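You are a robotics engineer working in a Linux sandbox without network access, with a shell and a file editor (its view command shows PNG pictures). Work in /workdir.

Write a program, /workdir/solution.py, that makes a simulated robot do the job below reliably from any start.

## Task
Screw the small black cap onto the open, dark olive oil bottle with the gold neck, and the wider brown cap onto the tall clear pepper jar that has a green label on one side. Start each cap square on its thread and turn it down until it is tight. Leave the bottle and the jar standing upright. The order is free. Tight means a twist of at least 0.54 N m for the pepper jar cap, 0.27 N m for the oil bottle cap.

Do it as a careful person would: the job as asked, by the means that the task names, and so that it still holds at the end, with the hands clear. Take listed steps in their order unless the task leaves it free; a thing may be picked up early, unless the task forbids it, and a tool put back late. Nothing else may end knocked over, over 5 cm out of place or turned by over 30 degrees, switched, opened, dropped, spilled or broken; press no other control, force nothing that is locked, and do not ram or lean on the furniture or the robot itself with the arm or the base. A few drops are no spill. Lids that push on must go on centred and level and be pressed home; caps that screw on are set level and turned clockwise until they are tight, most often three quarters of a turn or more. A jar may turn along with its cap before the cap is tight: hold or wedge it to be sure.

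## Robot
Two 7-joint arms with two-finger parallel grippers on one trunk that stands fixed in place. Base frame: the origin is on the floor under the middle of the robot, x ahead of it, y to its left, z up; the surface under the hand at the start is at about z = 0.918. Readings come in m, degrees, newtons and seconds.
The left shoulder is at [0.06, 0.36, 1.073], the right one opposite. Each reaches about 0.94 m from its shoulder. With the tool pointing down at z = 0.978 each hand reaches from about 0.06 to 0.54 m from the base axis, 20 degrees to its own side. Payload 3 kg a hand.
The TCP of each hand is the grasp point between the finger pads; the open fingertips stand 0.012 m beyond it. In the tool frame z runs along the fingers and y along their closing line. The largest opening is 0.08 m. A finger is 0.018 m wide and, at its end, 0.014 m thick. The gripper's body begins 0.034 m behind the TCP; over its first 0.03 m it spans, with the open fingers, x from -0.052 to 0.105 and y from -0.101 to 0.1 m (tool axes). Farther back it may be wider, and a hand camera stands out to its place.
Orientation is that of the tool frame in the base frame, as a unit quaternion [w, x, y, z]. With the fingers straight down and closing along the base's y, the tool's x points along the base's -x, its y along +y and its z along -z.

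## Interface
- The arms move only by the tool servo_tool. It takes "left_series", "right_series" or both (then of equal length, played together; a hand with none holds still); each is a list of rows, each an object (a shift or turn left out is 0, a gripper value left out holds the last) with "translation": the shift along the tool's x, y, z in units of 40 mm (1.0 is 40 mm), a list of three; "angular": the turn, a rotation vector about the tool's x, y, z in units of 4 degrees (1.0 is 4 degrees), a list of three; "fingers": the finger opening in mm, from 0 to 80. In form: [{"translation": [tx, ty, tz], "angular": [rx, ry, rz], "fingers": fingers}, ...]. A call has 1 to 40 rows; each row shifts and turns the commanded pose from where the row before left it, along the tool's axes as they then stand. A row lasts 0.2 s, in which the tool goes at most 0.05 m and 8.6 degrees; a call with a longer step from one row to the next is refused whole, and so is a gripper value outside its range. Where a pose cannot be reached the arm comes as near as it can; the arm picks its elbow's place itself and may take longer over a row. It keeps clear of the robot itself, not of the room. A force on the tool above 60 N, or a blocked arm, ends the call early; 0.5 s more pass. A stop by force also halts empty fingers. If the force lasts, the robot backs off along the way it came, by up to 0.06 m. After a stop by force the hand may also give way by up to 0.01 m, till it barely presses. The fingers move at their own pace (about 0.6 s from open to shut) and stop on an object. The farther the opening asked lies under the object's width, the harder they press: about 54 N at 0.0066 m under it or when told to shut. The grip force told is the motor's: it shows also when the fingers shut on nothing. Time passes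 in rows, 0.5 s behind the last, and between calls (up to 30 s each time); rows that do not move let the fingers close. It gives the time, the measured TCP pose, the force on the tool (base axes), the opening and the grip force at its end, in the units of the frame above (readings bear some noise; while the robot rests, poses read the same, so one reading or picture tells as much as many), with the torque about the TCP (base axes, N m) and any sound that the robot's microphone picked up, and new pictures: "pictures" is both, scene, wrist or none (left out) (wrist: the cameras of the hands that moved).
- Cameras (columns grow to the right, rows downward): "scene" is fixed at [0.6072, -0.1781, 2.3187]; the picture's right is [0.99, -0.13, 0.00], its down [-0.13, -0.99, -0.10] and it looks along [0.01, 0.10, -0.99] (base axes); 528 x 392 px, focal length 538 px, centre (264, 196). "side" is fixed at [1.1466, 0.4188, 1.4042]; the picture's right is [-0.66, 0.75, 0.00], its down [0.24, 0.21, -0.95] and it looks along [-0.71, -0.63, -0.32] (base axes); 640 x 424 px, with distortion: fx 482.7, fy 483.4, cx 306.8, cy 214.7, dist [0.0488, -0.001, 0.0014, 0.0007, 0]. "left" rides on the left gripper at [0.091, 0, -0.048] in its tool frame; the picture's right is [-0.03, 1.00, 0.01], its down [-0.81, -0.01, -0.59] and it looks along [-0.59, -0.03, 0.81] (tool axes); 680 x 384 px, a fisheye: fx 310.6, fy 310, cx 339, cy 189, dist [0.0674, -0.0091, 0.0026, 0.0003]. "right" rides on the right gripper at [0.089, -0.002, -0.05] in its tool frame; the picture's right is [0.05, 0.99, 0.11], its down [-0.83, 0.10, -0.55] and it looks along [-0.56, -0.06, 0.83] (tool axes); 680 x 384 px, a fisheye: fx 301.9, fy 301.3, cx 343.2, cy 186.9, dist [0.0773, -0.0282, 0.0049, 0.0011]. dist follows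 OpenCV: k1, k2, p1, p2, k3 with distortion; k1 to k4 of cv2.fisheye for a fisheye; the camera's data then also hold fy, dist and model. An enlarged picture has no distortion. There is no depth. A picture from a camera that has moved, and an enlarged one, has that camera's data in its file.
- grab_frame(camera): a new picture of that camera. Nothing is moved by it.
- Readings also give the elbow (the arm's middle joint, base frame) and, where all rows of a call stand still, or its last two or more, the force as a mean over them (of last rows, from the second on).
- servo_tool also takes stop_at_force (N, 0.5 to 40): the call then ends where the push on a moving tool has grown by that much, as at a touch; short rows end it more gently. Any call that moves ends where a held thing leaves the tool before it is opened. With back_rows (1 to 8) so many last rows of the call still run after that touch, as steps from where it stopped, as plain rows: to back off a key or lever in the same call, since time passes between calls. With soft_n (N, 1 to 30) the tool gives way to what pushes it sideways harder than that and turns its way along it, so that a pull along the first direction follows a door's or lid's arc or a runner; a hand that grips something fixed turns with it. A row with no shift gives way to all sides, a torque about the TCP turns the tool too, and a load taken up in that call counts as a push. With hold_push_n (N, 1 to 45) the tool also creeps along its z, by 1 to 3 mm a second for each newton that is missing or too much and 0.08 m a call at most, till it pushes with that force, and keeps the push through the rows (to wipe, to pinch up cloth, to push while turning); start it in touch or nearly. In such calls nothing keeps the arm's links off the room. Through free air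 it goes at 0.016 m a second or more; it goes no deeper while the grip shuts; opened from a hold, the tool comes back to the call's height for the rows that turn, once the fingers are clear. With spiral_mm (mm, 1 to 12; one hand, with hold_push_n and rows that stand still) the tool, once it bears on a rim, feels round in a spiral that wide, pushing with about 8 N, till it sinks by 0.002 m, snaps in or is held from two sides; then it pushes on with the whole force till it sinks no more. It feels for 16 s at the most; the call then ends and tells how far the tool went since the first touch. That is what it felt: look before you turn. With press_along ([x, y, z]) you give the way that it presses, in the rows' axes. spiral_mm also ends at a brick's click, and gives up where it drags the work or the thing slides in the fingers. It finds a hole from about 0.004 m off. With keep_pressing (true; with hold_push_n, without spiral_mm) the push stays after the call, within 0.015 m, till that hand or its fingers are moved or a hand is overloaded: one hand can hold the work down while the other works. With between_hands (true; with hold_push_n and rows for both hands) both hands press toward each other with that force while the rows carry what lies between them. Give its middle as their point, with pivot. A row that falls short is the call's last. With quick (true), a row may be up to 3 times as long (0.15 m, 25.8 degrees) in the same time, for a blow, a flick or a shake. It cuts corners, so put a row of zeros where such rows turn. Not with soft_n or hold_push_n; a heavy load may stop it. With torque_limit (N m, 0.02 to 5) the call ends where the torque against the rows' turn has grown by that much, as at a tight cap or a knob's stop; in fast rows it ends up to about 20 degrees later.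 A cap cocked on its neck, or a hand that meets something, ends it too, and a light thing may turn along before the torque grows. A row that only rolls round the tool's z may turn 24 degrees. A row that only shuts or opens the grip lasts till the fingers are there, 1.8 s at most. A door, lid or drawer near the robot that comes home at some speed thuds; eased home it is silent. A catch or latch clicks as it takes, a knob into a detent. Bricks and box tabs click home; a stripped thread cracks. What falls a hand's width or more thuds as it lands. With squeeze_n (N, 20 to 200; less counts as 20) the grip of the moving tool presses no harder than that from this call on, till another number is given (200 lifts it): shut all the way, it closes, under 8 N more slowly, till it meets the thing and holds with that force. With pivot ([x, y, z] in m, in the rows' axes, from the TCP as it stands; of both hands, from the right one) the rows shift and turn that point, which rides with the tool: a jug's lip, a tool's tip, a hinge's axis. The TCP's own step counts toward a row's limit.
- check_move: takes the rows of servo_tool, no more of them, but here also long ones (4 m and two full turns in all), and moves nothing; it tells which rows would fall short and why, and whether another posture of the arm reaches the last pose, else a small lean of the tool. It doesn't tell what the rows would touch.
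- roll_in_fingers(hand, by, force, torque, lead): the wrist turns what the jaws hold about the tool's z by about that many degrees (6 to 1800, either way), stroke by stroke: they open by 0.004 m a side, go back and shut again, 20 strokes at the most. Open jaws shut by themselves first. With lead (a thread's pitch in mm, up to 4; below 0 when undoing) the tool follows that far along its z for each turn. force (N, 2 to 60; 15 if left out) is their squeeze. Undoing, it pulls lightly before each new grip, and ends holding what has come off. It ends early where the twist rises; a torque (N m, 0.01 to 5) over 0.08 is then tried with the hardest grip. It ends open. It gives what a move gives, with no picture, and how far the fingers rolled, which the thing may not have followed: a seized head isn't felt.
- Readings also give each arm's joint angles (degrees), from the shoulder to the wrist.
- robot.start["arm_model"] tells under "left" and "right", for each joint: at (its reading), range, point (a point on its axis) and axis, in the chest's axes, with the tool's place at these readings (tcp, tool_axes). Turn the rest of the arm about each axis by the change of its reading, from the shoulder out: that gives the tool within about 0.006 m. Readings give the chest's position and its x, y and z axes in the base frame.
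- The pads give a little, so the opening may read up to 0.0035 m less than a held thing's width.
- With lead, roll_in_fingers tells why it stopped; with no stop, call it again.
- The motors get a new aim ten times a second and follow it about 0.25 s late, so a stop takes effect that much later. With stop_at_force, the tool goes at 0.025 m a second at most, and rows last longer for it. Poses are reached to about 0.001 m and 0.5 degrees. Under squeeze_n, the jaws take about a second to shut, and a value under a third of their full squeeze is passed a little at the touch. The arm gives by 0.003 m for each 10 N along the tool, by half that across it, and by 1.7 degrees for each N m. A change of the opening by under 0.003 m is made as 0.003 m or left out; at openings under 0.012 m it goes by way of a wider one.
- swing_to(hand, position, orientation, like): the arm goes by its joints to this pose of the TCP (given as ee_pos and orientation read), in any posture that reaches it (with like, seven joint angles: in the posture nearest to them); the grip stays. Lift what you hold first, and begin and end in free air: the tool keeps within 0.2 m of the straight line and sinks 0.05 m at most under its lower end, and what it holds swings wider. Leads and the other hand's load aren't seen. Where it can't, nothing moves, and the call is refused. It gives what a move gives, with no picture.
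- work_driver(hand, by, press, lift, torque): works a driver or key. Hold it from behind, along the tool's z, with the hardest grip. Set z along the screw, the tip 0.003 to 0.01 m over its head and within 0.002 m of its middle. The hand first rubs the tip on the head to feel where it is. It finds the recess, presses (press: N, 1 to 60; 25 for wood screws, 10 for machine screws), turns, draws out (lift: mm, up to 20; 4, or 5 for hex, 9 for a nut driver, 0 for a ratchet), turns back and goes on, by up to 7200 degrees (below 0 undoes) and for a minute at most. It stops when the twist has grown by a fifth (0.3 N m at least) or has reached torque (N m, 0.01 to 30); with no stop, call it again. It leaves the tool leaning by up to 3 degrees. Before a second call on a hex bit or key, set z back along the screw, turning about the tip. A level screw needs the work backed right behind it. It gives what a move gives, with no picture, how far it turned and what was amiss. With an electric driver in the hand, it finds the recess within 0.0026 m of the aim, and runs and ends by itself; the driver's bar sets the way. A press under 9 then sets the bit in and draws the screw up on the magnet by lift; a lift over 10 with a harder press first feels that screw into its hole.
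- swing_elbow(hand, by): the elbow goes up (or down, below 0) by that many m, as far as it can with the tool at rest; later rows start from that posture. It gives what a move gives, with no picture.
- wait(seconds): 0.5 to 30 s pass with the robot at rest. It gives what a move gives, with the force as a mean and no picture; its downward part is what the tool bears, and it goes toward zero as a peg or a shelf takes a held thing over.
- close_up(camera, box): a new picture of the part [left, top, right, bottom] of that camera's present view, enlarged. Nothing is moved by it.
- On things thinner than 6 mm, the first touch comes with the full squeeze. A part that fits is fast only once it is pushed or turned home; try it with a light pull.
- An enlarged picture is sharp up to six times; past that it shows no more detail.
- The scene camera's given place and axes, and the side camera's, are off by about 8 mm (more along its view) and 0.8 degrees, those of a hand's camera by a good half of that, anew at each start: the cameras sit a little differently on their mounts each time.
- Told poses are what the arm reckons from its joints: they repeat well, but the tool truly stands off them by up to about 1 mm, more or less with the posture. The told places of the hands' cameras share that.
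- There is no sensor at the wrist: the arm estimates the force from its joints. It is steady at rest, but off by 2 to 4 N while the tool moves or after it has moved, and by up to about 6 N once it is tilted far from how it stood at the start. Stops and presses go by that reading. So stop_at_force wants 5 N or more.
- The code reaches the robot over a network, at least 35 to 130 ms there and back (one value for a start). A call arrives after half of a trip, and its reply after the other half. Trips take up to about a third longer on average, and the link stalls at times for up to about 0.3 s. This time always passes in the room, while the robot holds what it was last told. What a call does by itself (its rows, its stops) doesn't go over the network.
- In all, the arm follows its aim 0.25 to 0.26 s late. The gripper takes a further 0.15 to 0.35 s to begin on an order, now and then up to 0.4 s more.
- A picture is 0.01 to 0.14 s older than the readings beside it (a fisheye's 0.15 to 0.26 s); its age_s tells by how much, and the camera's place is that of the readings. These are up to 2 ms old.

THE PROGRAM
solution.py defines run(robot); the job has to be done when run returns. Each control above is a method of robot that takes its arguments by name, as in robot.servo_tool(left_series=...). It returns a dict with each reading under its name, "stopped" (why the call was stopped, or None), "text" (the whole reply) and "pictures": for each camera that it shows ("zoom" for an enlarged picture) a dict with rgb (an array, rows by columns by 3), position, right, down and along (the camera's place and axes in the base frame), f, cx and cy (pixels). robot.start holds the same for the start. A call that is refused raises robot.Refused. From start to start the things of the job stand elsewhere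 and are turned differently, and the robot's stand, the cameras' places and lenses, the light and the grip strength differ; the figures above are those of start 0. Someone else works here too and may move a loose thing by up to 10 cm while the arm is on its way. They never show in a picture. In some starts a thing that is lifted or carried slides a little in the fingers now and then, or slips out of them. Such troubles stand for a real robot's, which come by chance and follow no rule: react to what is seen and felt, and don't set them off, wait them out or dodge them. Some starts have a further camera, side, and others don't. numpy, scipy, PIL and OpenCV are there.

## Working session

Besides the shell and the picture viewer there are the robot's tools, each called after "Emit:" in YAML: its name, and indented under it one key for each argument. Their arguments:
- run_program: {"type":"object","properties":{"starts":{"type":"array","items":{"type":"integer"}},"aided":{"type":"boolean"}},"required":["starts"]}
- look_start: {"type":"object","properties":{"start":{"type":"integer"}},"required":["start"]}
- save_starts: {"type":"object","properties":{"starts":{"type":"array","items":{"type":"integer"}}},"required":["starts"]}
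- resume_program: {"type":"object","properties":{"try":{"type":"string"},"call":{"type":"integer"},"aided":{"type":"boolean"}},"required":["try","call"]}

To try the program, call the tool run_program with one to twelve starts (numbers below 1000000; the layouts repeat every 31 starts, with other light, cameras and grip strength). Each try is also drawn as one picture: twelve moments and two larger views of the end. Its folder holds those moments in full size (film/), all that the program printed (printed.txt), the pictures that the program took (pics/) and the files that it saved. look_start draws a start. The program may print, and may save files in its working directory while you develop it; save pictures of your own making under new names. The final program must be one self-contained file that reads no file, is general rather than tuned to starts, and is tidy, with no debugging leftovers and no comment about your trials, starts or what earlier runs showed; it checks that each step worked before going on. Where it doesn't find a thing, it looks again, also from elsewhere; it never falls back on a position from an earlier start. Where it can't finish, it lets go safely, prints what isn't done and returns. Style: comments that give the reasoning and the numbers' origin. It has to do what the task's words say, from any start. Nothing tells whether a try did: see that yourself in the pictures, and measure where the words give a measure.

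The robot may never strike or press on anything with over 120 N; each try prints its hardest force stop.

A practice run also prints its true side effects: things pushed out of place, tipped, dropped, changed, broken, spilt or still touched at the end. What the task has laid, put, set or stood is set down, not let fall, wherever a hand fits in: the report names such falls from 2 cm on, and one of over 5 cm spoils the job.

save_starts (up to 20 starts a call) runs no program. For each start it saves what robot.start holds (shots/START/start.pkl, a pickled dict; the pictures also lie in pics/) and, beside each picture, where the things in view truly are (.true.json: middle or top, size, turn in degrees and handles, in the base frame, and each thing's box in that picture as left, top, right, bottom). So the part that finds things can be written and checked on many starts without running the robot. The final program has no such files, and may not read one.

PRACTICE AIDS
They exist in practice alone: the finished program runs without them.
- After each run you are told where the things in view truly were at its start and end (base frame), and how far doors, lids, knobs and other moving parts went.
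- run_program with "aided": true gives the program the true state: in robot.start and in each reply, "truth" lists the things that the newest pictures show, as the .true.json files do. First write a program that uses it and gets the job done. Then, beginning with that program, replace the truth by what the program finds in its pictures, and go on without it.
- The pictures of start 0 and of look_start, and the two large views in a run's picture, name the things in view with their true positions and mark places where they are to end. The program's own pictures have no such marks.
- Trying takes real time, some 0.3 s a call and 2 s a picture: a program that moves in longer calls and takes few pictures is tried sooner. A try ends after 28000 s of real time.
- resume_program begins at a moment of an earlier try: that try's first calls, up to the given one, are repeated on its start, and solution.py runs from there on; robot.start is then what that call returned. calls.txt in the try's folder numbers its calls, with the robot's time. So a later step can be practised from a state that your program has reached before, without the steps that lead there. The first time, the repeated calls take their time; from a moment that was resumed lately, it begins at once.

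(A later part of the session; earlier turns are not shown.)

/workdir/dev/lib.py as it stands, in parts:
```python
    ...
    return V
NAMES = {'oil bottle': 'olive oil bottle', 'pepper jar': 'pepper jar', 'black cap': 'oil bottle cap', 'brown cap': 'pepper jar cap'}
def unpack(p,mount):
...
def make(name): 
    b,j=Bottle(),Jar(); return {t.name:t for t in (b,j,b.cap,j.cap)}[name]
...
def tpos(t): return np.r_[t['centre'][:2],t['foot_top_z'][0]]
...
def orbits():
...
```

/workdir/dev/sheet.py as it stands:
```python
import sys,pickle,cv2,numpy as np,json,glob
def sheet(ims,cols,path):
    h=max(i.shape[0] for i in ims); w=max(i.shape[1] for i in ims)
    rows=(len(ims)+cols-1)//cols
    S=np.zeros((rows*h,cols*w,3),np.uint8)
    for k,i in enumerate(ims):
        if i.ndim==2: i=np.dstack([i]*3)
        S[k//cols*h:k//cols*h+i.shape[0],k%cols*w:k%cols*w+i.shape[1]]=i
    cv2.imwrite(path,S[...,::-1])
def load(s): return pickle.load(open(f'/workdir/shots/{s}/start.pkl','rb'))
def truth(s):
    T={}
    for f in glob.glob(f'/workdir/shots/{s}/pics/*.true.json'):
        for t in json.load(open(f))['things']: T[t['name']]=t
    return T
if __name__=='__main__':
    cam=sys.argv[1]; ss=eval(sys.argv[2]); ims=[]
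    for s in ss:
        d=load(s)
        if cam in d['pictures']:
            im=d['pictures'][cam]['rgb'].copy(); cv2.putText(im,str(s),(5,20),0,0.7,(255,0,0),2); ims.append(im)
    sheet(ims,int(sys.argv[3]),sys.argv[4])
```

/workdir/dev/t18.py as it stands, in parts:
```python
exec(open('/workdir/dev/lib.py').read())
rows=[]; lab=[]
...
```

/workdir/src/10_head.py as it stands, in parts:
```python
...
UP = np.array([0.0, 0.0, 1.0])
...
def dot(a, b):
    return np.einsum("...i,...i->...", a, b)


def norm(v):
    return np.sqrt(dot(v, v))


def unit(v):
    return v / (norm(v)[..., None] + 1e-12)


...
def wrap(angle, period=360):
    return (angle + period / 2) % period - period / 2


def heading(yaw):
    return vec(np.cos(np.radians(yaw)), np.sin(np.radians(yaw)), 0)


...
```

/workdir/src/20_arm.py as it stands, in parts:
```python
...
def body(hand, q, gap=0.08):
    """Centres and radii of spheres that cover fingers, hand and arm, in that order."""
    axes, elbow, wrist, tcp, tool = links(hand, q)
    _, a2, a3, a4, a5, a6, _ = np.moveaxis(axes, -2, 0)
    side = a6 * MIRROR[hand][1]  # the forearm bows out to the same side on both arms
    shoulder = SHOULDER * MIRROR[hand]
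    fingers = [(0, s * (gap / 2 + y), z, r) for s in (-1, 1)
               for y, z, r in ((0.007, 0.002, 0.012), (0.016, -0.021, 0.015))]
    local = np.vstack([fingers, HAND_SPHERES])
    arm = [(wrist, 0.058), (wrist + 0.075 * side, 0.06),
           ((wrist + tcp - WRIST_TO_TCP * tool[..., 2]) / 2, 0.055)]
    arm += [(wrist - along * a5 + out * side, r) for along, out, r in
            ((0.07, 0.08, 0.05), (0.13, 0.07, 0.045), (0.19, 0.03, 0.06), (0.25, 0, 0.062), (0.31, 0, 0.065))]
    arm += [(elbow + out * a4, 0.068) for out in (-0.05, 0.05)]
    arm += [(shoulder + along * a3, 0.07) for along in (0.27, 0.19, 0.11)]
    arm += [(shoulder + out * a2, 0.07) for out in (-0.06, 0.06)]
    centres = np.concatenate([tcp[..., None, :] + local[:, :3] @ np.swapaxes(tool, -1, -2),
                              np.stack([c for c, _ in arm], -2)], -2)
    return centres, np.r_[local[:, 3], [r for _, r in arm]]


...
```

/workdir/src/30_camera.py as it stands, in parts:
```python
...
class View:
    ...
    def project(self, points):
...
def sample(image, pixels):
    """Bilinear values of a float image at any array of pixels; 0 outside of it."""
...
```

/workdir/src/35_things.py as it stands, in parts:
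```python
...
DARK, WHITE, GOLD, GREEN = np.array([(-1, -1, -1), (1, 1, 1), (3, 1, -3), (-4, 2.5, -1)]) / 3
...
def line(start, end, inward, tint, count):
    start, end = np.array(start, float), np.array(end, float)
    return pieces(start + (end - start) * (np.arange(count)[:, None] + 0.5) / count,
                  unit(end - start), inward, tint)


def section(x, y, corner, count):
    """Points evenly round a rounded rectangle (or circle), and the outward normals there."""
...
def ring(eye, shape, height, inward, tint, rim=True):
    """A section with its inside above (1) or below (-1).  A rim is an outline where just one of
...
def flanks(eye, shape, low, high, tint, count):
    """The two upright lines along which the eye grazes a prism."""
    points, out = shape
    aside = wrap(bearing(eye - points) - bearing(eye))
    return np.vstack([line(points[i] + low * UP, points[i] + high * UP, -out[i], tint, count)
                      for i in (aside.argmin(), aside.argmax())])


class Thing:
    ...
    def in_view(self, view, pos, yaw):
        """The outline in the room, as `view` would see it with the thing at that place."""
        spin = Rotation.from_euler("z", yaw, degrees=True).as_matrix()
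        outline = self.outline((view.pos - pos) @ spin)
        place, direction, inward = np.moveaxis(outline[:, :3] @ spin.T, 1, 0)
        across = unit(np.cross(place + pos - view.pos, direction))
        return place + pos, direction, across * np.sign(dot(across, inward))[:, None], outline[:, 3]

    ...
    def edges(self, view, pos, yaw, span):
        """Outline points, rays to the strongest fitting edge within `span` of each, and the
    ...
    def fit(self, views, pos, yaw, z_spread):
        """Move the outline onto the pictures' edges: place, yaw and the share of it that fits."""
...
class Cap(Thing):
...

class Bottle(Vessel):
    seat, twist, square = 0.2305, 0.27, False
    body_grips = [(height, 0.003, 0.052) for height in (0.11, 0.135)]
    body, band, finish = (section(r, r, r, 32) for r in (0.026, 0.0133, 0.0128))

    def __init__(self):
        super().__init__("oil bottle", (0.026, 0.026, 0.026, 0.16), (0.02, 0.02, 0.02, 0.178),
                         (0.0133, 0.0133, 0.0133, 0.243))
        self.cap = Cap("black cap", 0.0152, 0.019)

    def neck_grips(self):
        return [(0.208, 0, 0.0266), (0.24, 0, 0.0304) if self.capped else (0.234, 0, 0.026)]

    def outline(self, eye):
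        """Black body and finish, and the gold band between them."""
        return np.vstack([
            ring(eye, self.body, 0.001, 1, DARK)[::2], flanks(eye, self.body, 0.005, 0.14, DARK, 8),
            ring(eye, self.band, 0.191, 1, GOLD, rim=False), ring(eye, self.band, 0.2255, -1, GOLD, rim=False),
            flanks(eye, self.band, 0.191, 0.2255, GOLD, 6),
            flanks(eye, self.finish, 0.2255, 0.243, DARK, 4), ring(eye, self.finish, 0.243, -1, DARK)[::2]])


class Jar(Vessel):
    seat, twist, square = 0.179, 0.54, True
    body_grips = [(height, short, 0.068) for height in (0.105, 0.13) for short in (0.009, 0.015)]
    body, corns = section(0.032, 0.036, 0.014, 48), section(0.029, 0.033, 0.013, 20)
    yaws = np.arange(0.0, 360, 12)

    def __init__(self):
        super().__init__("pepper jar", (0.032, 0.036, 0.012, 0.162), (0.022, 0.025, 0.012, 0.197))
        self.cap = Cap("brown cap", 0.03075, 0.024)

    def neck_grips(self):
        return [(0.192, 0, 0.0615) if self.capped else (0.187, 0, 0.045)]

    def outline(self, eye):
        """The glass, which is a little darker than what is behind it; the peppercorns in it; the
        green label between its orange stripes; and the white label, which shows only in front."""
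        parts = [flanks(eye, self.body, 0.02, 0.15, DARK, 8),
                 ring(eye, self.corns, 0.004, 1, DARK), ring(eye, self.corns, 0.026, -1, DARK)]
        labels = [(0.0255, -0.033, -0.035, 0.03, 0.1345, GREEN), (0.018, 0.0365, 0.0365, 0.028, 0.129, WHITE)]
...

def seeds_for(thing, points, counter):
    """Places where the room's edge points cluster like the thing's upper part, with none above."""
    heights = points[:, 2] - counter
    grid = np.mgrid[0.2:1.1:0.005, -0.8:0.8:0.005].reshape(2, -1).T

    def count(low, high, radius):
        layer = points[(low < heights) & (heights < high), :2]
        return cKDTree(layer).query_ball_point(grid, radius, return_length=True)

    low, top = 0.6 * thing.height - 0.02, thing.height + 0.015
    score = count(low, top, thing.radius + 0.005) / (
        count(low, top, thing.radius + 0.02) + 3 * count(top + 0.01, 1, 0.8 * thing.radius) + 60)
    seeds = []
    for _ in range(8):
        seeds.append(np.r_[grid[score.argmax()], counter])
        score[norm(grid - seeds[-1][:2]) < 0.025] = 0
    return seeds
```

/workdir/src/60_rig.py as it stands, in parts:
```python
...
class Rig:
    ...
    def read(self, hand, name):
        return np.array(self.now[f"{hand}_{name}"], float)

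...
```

View /workdir/out/a.png

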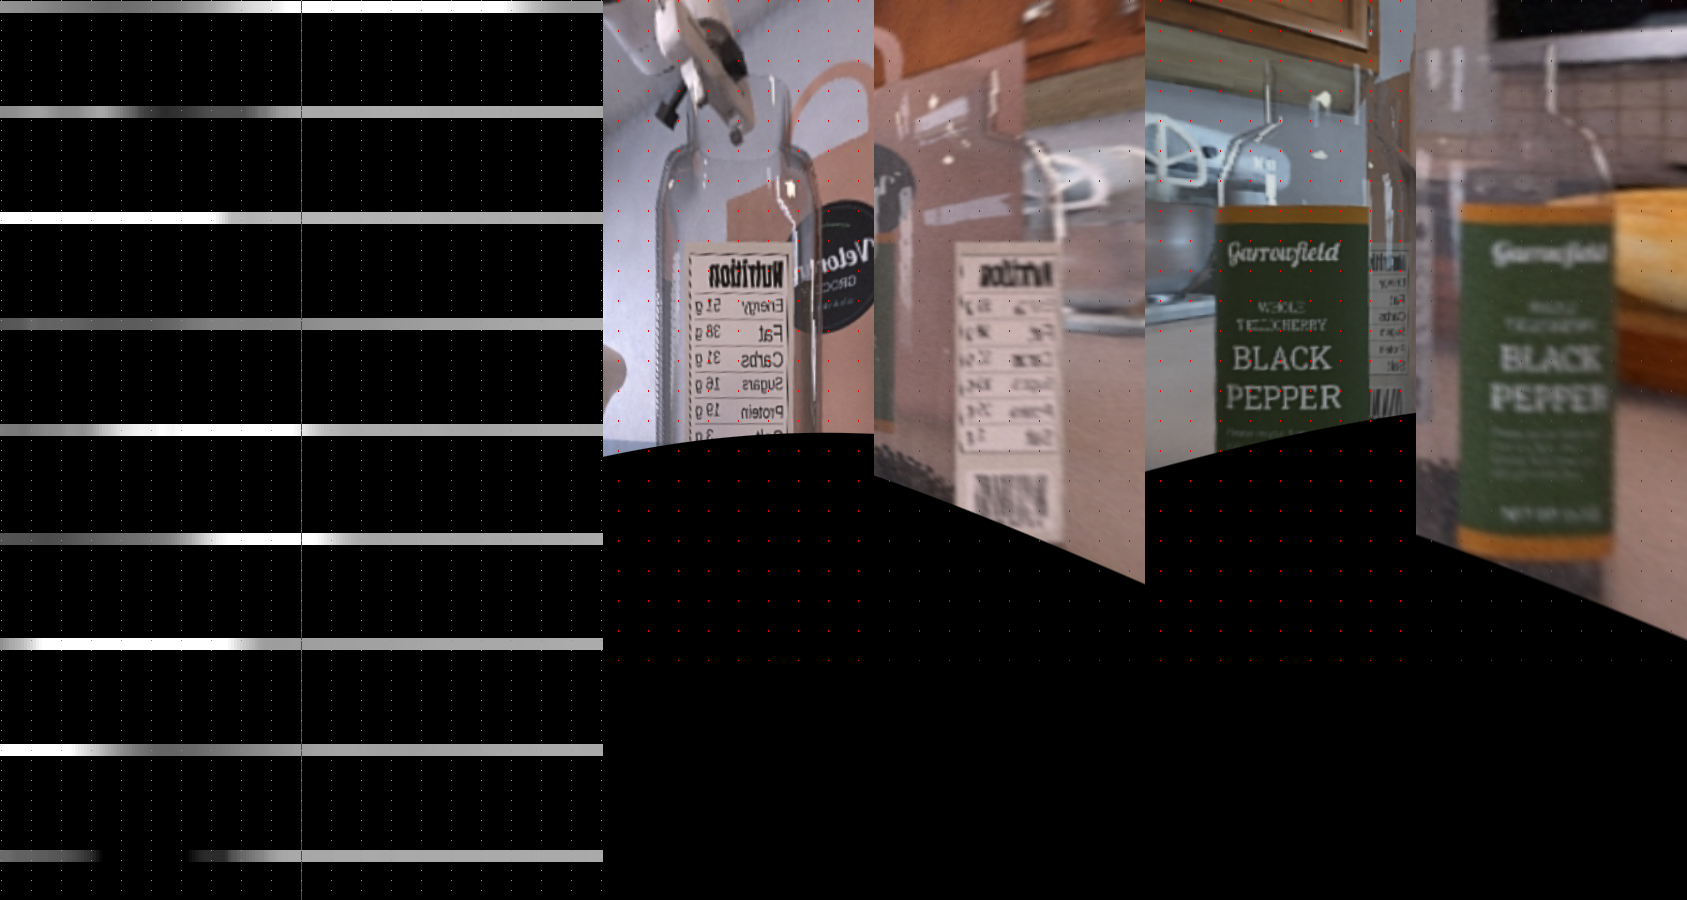

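```bash
cd /workdir && cat > dev/t19.py <<'E'
exec(open('/workdir/dev/lib.py').read())
from functools import lru_cache
sec=lru_cache(None)(section)
ORANGE=np.array([3,0,-3])/3
def unhidden(eye,o):
    for x,y,lo,hi in ((.0255,-.035,.024,.1415),(.018,.036,.029,.1295)):
        p=o[:,0]; k=(y-p[:,1])/(eye[1]-p[:,1]); at=p+k[:,None]*(eye-p)
        o=o[~((k<1)&(k>0)&(abs(y-p[:,1])>.005)&(abs(at[:,0])<x+.001)&(lo-.001<at[:,2])&(at[:,2]<hi+.001))]
    return o
def sides(e,x,y,lo,hi,t): return np.vstack([line((s*x,y,lo),(s*x,y,hi),(-s,0,0),t,7) for s in (1,-1)])
def face(e,y): return abs(e[1]-y)>0.12*norm(e-0.08*UP)
NO=np.zeros((0,4,3))
JAR={
 'glass':([.031,.035,.015],lambda e,p:flanks(e,sec(*p,144),.02,.15,DARK,8)),
 'foot':([.029,.033,.013,.004],lambda e,p:ring(e,sec(*p[:3],24),p[3],1,DARK)),
 'corntop':([.029,.033,.013,.026],lambda e,p:ring(e,sec(*p[:3],24),p[3],-1,DARK)),
 'shoulder':([.031,.035,.015,.157],lambda e,p:ring(e,sec(*p[:3],24),p[3],-1,DARK) if unit(e-.16*UP)[2]>.6 else NO),
 'neck':([.022,.025,.012],lambda e,p:flanks(e,sec(*p,96),.178,.196,DARK,3)),
 'mouth':([.022,.025,.012,.197],lambda e,p:ring(e,sec(*p[:3],24),p[3],-1,DARK)),
 'neckbase':([.022,.025,.012,.175],lambda e,p:ring(e,sec(*p[:3],24),p[3],-1,DARK) if unit(e-.16*UP)[2]>.5 else NO),
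 'gside_f':([.0255,-.033],lambda e,p:sides(e,*p,.031,.135,GREEN) if face(e,p[1]) and e[1]<p[1] else NO),
 'gside_b':([.0255,-.033],lambda e,p:sides(e,*p,.031,.135,GREEN) if face(e,p[1]) and e[1]>p[1] else NO),
 'gtop':([-.0355,.1357],lambda e,p:line((-.016,*p),(.016,*p),-UP,GREEN,5) if face(e,p[0]) else NO),
 'glow':([-.0355,.031],lambda e,p:line((-.016,*p),(.016,*p),UP,GREEN,5) if face(e,p[0]) else NO),
 'otop':([-.0355,.1415],lambda e,p:line((-.016,*p),(.016,*p),-UP,GOLD,5) if face(e,p[0]) else NO),
 'olow':([-.0355,.024],lambda e,p:line((-.016,*p),(.016,*p),UP,GOLD,5) if face(e,p[0]) and e[1]<0 else NO),
 'wside':([.018,.0355],lambda e,p:sides(e,*p,.029,.129,WHITE) if face(e,p[1]) and e[1]>p[1] else NO),
 'wside_b':([.018,.0355],lambda e,p:sides(e,*p,.029,.129,WHITE) if face(e,p[1]) and e[1]<p[1] else NO),
 'wtop':([.036,.1295],lambda e,p:line((-.016,*p),(.016,*p),-UP,WHITE,5) if face(e,p[0]) and e[1]>p[0] else NO),
 'wlow':([.036,.029],lambda e,p:line((-.016,*p),(.016,*p),UP,WHITE,5) if face(e,p[0]) and e[1]>p[0] else NO),
}
c=lambda r,n=32:sec(r,r,r,n)
BOTTLE={
 'foot':([.026,.001],lambda e,p:ring(e,c(p[0]),p[1],1,DARK)),
 'body':([.026],lambda e,p:flanks(e,c(p[0],144),.005,.14,DARK,8)),
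 'bandlo':([.0133,.191],lambda e,p:ring(e,c(p[0]),p[1],1,GOLD,rim=False)),
 'bandhi':([.0133,.2255],lambda e,p:ring(e,c(p[0]),p[1],-1,GOLD,rim=False)),
 'band':([.0133],lambda e,p:flanks(e,c(p[0],144),.193,.224,GOLD,6)),
 'finish':([.0128],lambda e,p:flanks(e,c(p[0],144),.228,.242,DARK,4)),
 'top':([.0128,.243],lambda e,p:ring(e,c(p[0]),p[1],-1,DARK)),
}
def CAP(r,h): return {'foot':([r,0.],lambda e,p:ring(e,c(p[0]),p[1],1,DARK)),'top':([r,h],lambda e,p:ring(e,c(p[0]),p[1],-1,DARK)),'side':([r],lambda e,p:flanks(e,c(p[0],144),0,h,DARK,5))}
MODEL={'pepper jar':JAR,'oil bottle':BOTTLE,'black cap':CAP(.0152,.019),'brown cap':CAP(.03075,.024)}
OFF={2:(0,-.0002,-.0005),0:(-.0002,.0007,.0003),9:(0,-.0002,-.0001)}
class Part(Thing):
    def __init__(self,fs): self.fs=fs
    def outline(self,e):
        o=np.vstack([f(e,p) for p,f in self.fs]); return unhidden(e,o) if name=='pepper jar' else o
def response(t,D,k=0.8):
    tot=0;n=0
    for N,pos,yaw in D:
        for v in N:
            P,d,ac,tint=t.in_view(v,pos,yaw)
            if not len(P): continue
            h=(k*norm(P-v.pos)/v.focal[0])[:,None]*ac
            i,o=(sample(v.soft,v.project(P+s*h)) for s in (1,-1)); w=np.minimum(i,o)[:,3]>.9
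            tot+=(np.tanh(dot((i-o)[:,:3],tint)/20)*w).sum(); n+=w.sum()
    return tot/max(n,1)
def hits(t,D):
    a=b=0
    for N,pos,yaw in D:
        for v in N:
            if not len(t.in_view(v,pos,yaw)[0]): continue
            P,r,d,px,n=t.edges(v,pos,yaw,.0015); a+=(abs(dot(P-v.pos,unit(np.cross(r,d))))<2*np.hypot(.5*px,.00025)).sum(); b+=n
    return '%.2f of %d'%(a/max(b,1),b)
ALL=list(orbits())
for name in sys.argv[1:]:
    M=MODEL[name]; D=[]
    for s,V,N,T in ALL:
        pos=tpos(T[NAMES[name]])+OFF[s]; D.append([[v for v in N+V if norm(v.pos-pos-make(name).height*.6*UP)<0.38],pos,T[NAMES[name]]['yaw']])
    D0=[(d[1],d[2]) for d in D]
    for rnd,steps in enumerate(((.002,.001),(.0005,.00025))):
        for key,(p,f) in M.items():
            best=response(Part([(p,f)]),D); n=len(p)
            dirs=list(np.eye(n))+([np.r_[np.ones(n-1),sg*2] for sg in (1,-1)] if n in (2,4) else [])
            for st in steps:
                for it in range(4):
                    old=best
                    for d in dirs:
                        for sg in (1,-1):
                            q=list(np.round(np.array(p)+sg*st*d,5)); r=response(Part([(q,f)]),D)
                            if r>best: best=r; p[:]=q; break
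                    if best==old: break
            if rnd: print(name,key,(np.array(p)*1000).round(2),'resp %.2f'%best,hits(Part([(p,f)]),D),flush=True)
        r=[Part(list(M.values())).fit(*d,0.001) for d in D]
        mp=np.mean([x[0]-d[0] for x,d in zip(r,D0)],0); my=np.mean([x[1]-d[1] for x,d in zip(r,D0)])
        for d,x in zip(D,r): d[1],d[2]=x[0]-mp,x[1]-my
        print('   poses',[(((x[0]-d[0])*1000).round(1).tolist(),round(float(x[1]-d[1]),1),round(float(x[2]),2)) for x,d in zip(r,D0)])
E
export OMP_NUM_THREADS=1 OPENBLAS_NUM_THREADS=1; python dev/t19.py 'pepper jar' > out/j.txt 2>&1 & python dev/t19.py 'oil bottle' 'black cap' 'brown cap'; wait; cat out/j.txt
```

```text
   poses [([-0.3, 0.3, -0.1], -0.1, 0.76), ([-0.5, -0.4, -0.4], -0.2, 0.75), ([-0.3, 0.7, 0.1], -0.2, 0.75)]
oil bottle foot [29.75  5.25] resp 0.27 0.46 of 382
oil bottle body [24.25] resp 0.63 0.52 of 651
oil bottle bandlo [ 13.05 192.75] resp 0.87 0.92 of 725
oil bottle bandhi [ 12.8 227. ] resp 0.89 0.96 of 663
oil bottle band [13.55] resp 0.68 0.76 of 587
oil bottle finish [12.05] resp 0.79 0.84 of 354
oil bottle top [ 11.3 244. ] resp 0.84 0.85 of 650
   poses [([-0.2, 0.3, 0.1], 0.2, 0.79), ([-0.5, -0.3, -0.2], -0.0, 0.81), ([-0.1, 0.7, 0.1], 0.3, 0.79)]
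   poses [([-0.0, -0.2, -0.3], -0.8, 0.93), ([0.4, 1.4, 0.0], -0.0, 0.67), ([0.0, -0.2, 0.2], -9.6, 0.76)]
black cap foot [13.7  -1.25] resp 0.81 0.90 of 90
black cap top [13.95 19.25] resp 0.82 0.84 of 90
black cap side [13.95] resp 0.76 0.73 of 60
   poses [([-0.2, -0.6, 0.1], 1.9, 0.94), ([0.9, 1.2, 0.1], 3.0, 0.71), ([-0.2, -0.1, 0.2], -6.1, 0.73)]
   poses [([0.3, 0.4, -1.7], 9.3, 0.95), ([1.0, -0.2, -0.8], 16.5, 0.92), ([-0.0, -0.1, -0.2], -3.6, 0.93)]
brown cap foot [30.75  2.  ] resp 0.83 1.00 of 75
brown cap top [30.75 23.25] resp 0.78 1.00 of 93
brown cap side [31.] resp 0.77 1.00 of 61
   poses [([0.4, 0.3, -1.3], 0.2, 0.95), ([1.1, 0.0, -0.4], -4.7, 0.93), ([-0.2, -0.2, 0.5], -10.8, 0.93)]
   poses [([0.1, -0.1, 0.1], -0.4, 0.61), ([0.2, 0.2, 0.3], 0.5, 0.52), ([-0.5, -0.4, 0.2], 0.2, 0.67)]
pepper jar glass [30.25 34.5  12.5 ] resp 0.40 0.63 of 845
pepper jar foot [31.25 36.5  17.75  1.75] resp 0.37 0.68 of 312
pepper jar corntop [28.5  31.5  15.   17.25] resp 0.51 0.77 of 566
pepper jar shoulder [ 29.25  32.5   17.5  165.75] resp 0.58 0.82 of 519
pepper jar neck [20.25 28.   12.  ] resp 0.12 0.28 of 339
pepper jar mouth [ 21.    23.75   9.5  191.75] resp 0.16 0.34 of 738
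pepper jar neckbase [ 29.25  32.5   17.75 166.  ] resp 0.56 0.81 of 550
pepper jar gside_f [ 26.75 -31.25] resp 0.73 0.87 of 119
pepper jar gside_b [ 27.25 -31.5 ] resp 0.59 0.74 of 356
pepper jar gtop [-35.75 135.95] resp 0.62 0.81 of 200
pepper jar glow [-35.25  31.5 ] resp 0.51 0.78 of 151
pepper jar otop [-35.75 142.25] resp 0.38 0.65 of 200
pepper jar olow [-36.25  23.  ] resp 0.53 0.67 of 54
pepper jar wside [18.25 36.  ] resp 0.90 0.94 of 181
pepper jar wside_b [20.25 29.5 ] resp 0.08 0.30 of 383
pepper jar wtop [ 35.75 130.  ] resp 0.93 0.97 of 70
pepper jar wlow [37.25 31.  ] resp 0.90 0.90 of 41
   poses [([0.1, 0.0, -0.1], -0.4, 0.64), ([0.1, 0.2, 0.1], 0.3, 0.55), ([-0.6, -0.4, -0.0], 0.1, 0.69)]
```

```bash
cd /workdir && python - <<'E'
p='src/35_things.py'; s=open(p).read()
a=s.index("class Bottle(Vessel):"); b=s.index("def seeds_for(")
new='''class Bottle(Vessel):
    seat, twist, square = 0.2305, 0.27, False
    body_grips = [(height, 0.003, 0.052) for height in (0.11, 0.135)]
    body, band, finish = (section(r, r, r, 72) for r in (0.025, 0.013, 0.0118))

    def __init__(self):
        super().__init__("oil bottle", (0.026, 0.026, 0.026, 0.16), (0.02, 0.02, 0.02, 0.178),
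                         (0.0133, 0.0133, 0.0133, 0.243))
        self.cap = Cap("black cap", 0.0152, 0.019)

    def neck_grips(self):
        return [(0.208, 0, 0.0266), (0.24, 0, 0.0304) if self.capped else (0.234, 0, 0.026)]

    def outline(self, eye):
        """Black body and finish, and the gold band between them."""
        return np.vstack([
            ring(eye, self.body, 0, 1, DARK)[::6], flanks(eye, self.body, 0.005, 0.14, DARK, 6),
            ring(eye, self.band, 0.1927, 1, GOLD, rim=False)[::2],
            ring(eye, self.band, 0.2272, -1, GOLD, rim=False)[::2], flanks(eye, self.band, 0.193, 0.227, GOLD, 6),
            flanks(eye, self.finish, 0.228, 0.243, DARK, 4), ring(eye, self.finish, 0.2435, -1, DARK)[::4]])


class Jar(Vessel):
    seat, twist, square = 0.179, 0.54, True
    body_grips = [(height, short, 0.068) for height in (0.105, 0.13) for short in (0.009, 0.015)]
    glass, corns = section(0.0303, 0.0345, 0.0125, 144), section(0.0285, 0.0315, 0.015, 24)
    shoulder = section(0.0293, 0.0325, 0.0175, 32)
    yaws = np.arange(0.0, 360, 12)
    # Half the width, y at the sides and in the middle, lower and upper edge, colour.
    green, white = (0.027, -0.0314, -0.0356, 0.0315, 0.136, GREEN), (0.0182, 0.036, 0.036, 0.03, 0.13, WHITE)

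    def __init__(self):
        super().__init__("pepper jar", (0.032, 0.036, 0.012, 0.162), (0.022, 0.025, 0.012, 0.197))
        self.cap = Cap("brown cap", 0.03075, 0.024)

    def neck_grips(self):
        return [(0.192, 0, 0.0615) if self.capped else (0.187, 0, 0.045)]

    def outline(self, eye):
        """The glass, which is a little darker than what is behind it, most of all at the shoulder
        from above; the peppercorns in it; the green label; and, from its front, the white one."""
        parts = [flanks(eye, self.glass, 0.02, 0.15, DARK, 8), ring(eye, self.glass, 0.001, 1, DARK)[::7],
                 ring(eye, self.corns, 0.0173, -1, DARK)]
        if unit(eye - 0.166 * UP)[2] > 0.6 and not self.capped:
            parts.append(ring(eye, self.shoulder, 0.166, -1, DARK))
        for x, y_side, y, low, high, tint in [self.green] + [self.white] * int(eye[1] > 0.04):
            if abs(eye[1] - y) > 0.12 * norm(eye - 0.08 * UP):  # else it is seen edge on
                parts += [line((s * x, y_side, low), (s * x, y_side, high), (-s, 0, 0), tint, 8) for s in (1, -1)]
                parts += [line((-0.016, y, z), (0.016, y, z), s * UP, tint, 6) for z, s in ((low, 1), (high, -1))]
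        outline = np.vstack(parts)
        for x, _, y, low, high, _ in (self.green, self.white):  # they hide what is behind them
            place = outline[:, 0]
            share = (y - place[:, 1]) / (eye[1] - place[:, 1])
            through = place + share[:, None] * (eye - place) - (0, y, (low + high) / 2)
            behind = (abs(share - 0.5) < 0.5) & (abs(y - place[:, 1]) > 0.005)
            outline = outline[~(behind & (abs(through) < (x + 0.001, 1, (high - low) / 2 + 0.003)).all(1))]
        return outline


'''
s=s[:a]+new+s[b:]; open(p,'w').write(s)
E
cat > dev/t20.py <<'E'
exec(open('/workdir/dev/lib.py').read())
rng=np.random.default_rng(0)
for s,V,N,T in orbits():
    for n in sys.argv[1:]:
        t=make(n); tt=T[NAMES[n]]; p0,y0=tpos(tt),tt['yaw']
        print(s,n,*['%s %.1f %.2f |'%(((p-p0)*1000).round(1),wrap(y-y0)*(n=='pepper jar'),sh) for p,y,sh in (t.fit(W,p0,y0,0.01) for W in (V,N))])
        out=[]
        for v in N:
            c=p0+t.height*.7*UP
            if norm(v.pos-c)>0.27 or unit(c-v.pos)@v.axes[:,2]<.85: continue
            p,y,sh=t.fit([v],p0+rng.normal(0,.002,3)*(1,1,0),y0+rng.normal(0,2),1e-5)
            ch=[t.fit([v],p0+heading(a)*rng.uniform(.02,.06),y0,1e-5) for a in range(0,360,45)]
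            out.append('%2.0f° %.1f %2.0f %.2f/%.2f'%(np.degrees(np.arcsin(unit(v.pos-c)[2])),norm(p-p0)*1000,abs(wrap(y-y0))*(n=='pepper jar'),sh,max([x[2] for x in ch if norm(x[0]-p0)>.006])))
        print('   ',' | '.join(sorted(out)))
E
python dev/t20.py 'pepper jar' 'oil bottle'
```

```text
2 pepper jar [ 1.  -0.6 -1.3] -0.4 0.67 | [ 0.1 -0.1 -0.6] -0.4 0.76 |
    -23° 2.4  8 0.57/0.67 | -5° 0.2  0 0.78/0.42 | -6° 1.0  0 0.69/0.48 | 15° 1.7  0 0.82/0.49 | 55° 0.7  1 0.82/0.40 | 58° 0.6  1 0.85/0.25 | 59° 0.3  1 0.67/0.33 | 59° 0.7  1 0.67/0.17 | 59° 0.7  1 0.69/0.37 | 59° 1.0  0 0.80/0.29 | 59° 1.0  1 0.77/0.22 | 72° 0.6  2 0.75/0.33 | 72° 1.4  1 0.67/0.28 | 73° 0.3  0 0.71/0.31
2 oil bottle [ 0.  -0.8 -0.8] 0.0 0.74 | [-0.3  0.  -0.4] -0.0 0.82 |
     0° 0.5  0 0.83/0.21 | -17° 0.4  0 0.84/0.36 | 20° 1.2  0 0.93/0.44 | 20° 2.4  0 0.89/0.18 | 21° 1.9  0 0.79/0.49 | 42° 1.4  0 0.89/0.29 | 61° 1.1  0 0.66/0.18 | 78° 0.4  0 0.57/0.18
0 pepper jar [0.3 1.1 0.3] -0.3 0.54 | [-0.   0.9  0.2] 0.1 0.62 |
    -20° 5.9  4 0.60/0.23 | -22° 1.3  1 0.81/0.68 | -22° 4.0  2 0.57/0.65 | -3° 2.1  0 0.72/0.45 | 16° 3.8  1 0.60/0.36 | 17° 3.1  2 0.56/0.36 | 37° 1.0  0 0.89/0.25 | 38° 1.7  1 0.78/0.47 | 53° 0.8  1 0.69/0.19 | 56° 0.9  0 0.87/0.37 | 57° 1.6  2 0.64/0.30 | 76° 1.4  1 0.78/0.30 | 86° 0.8  1 0.65/0.25 | 87° 1.4  1 0.66/0.32
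0 oil bottle [-0.4  0.7  0.1] -0.0 0.79 | [-0.8  0.4  0.1] 0.0 0.86 |
     0° 1.0  0 0.80/0.29 |  0° 1.1  0 0.93/0.30 |  2° 1.5  0 0.92/0.39 | -14° 0.9  0 0.82/0.28 | -17° 1.1  0 0.87/0.28 | 46° 1.7  0 0.81/0.24 | 60° 1.0  0 0.81/0.23 | 75° 0.1  0 0.70/0.17
9 pepper jar [-0.9 -0.3 -0.5] 0.5 0.64 | [-0.7 -0.7 -0.3] -0.1 0.77 |
    -5° 4.7  1 0.62/0.39 | 53° 0.8  1 0.75/0.32 | 57° 0.5  1 0.75/0.22 | 57° 0.7  1 0.75/0.29 | 57° 0.9  1 0.73/0.24 | 57° 1.0  1 0.71/0.31 | 61° 0.3  1 0.73/0.40 | 61° 0.7  0 0.79/0.32 | 61° 0.8  0 0.77/0.32 | 62° 0.4  1 0.71/0.34 | 62° 0.5  1 0.73/0.28 | 71° 0.5  0 0.83/0.25 | 75° 0.4  0 0.67/0.32 | 75° 0.6  0 0.65/0.34
9 oil bottle [-0.7  0.3 -0.1] -0.0 0.74 | [-0.1  0.5 -0. ] 0.0 0.78 |
     2° 0.5  0 0.89/0.21 | 21° 1.9  0 0.93/0.40 | 22° 1.1  0 0.77/0.41 | 43° 0.1  0 0.82/0.24 | 46° 0.4  0 0.66/0.19 | 62° 0.9  0 0.74/0.22 | 75° 0.7  0 0.63/0.32 | 75° 0.9  0 0.65/0.26
```

```bash
cd /workdir && cat dev/t13.py | head -60; grep -n "capped\|\.seat" src/35_things.py src/40_room.py | head -30
```

```text
exec(open('/workdir/dev/lib.py').read())
def g(o): return '%s y%.0f p%.0f f%d h%.3f c%.1f'%(o.hand[0],wrap(o.yaw),o.pitch,o.flip,o.offset[2],o.cost)
def mv(v,c,carry):
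    gr,way,lift=carry; v.put(way[-1],v.yaw+gr.turn); return f' MOVE {v.name[:3]} {c:.1f} {way[-1][:2].round(2)} l{lift} [{g(gr)}]'
for s in eval(sys.argv[1]):
    room=pickle.load(open(f'out/room{s}.pkl','rb')); P=Planner(room); t=time.time(); vs=room.things[:2]
    for v in vs: v.home=(v.pos,v.yaw)
    txt=f'{s:2d}'; away=[]
    plans=sorted([(*P.fetching(v),v) for v in vs],key=lambda p:p[0])
    for k,(c,carry,v) in enumerate(plans):
        if k:
            c,carry=P.fetching(v)
            if away:
                a=away[0]
                with a.imagined(*a.home,True): c2,carry2=P.fetching(v)
                if c2<c+1: c,carry=c2,carry2; away=[]; txt+=mv(a,*P.returning(a))
        if c==np.inf: txt+=' FAIL '+v.name; continue
        if carry: txt+=mv(v,c,carry); away.append(v)
        c2,ps=P.capping(v); v.capped=True; v.put(v.pos,v.yaw); c,(ho,tu)=P.tightening(v); v.tight=True
        txt+=f' <{v.name[:3]} cap {c2:.1f}{ps[0].hand[0]}{ps[0].pitch} | {c:.1f} {ho.hand[0]}{wrap(ho.yaw):.0f} p{tu.pitch} {tu.stroke:.0f}>'
    for a in away[::-1]:
        c,carry=P.returning(a); txt+=mv(a,c,carry) if c<np.inf else ' NOBACK'
    print(txt,'%.0fs'%(time.time()-t),flush=True)
src/35_things.py:159:    capped = tight = False
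src/35_things.py:162:        return [self, self.cap] if self.capped else [self]
src/35_things.py:166:        if self.capped:
src/35_things.py:167:            self.cap.pos = pos + self.seat * UP
src/35_things.py:170:    def imagined(self, pos, yaw, capped):
src/35_things.py:172:        truly = self.pos, self.yaw, self.capped, self.cap.pos
src/35_things.py:173:        self.capped = capped
src/35_things.py:178:            self.pos, self.yaw, self.capped, self.cap.pos = truly
src/35_things.py:192:        return [(0.208, 0, 0.0266), (0.24, 0, 0.0304) if self.capped else (0.234, 0, 0.026)]
src/35_things.py:217:        return [(0.192, 0, 0.0615) if self.capped else (0.187, 0, 0.045)]
src/35_things.py:224:        if unit(eye - 0.166 * UP)[2] > 0.6 and not self.capped:
src/40_room.py:92:            if thing is not vessel and not (thing is vessel.cap and vessel.capped):
```

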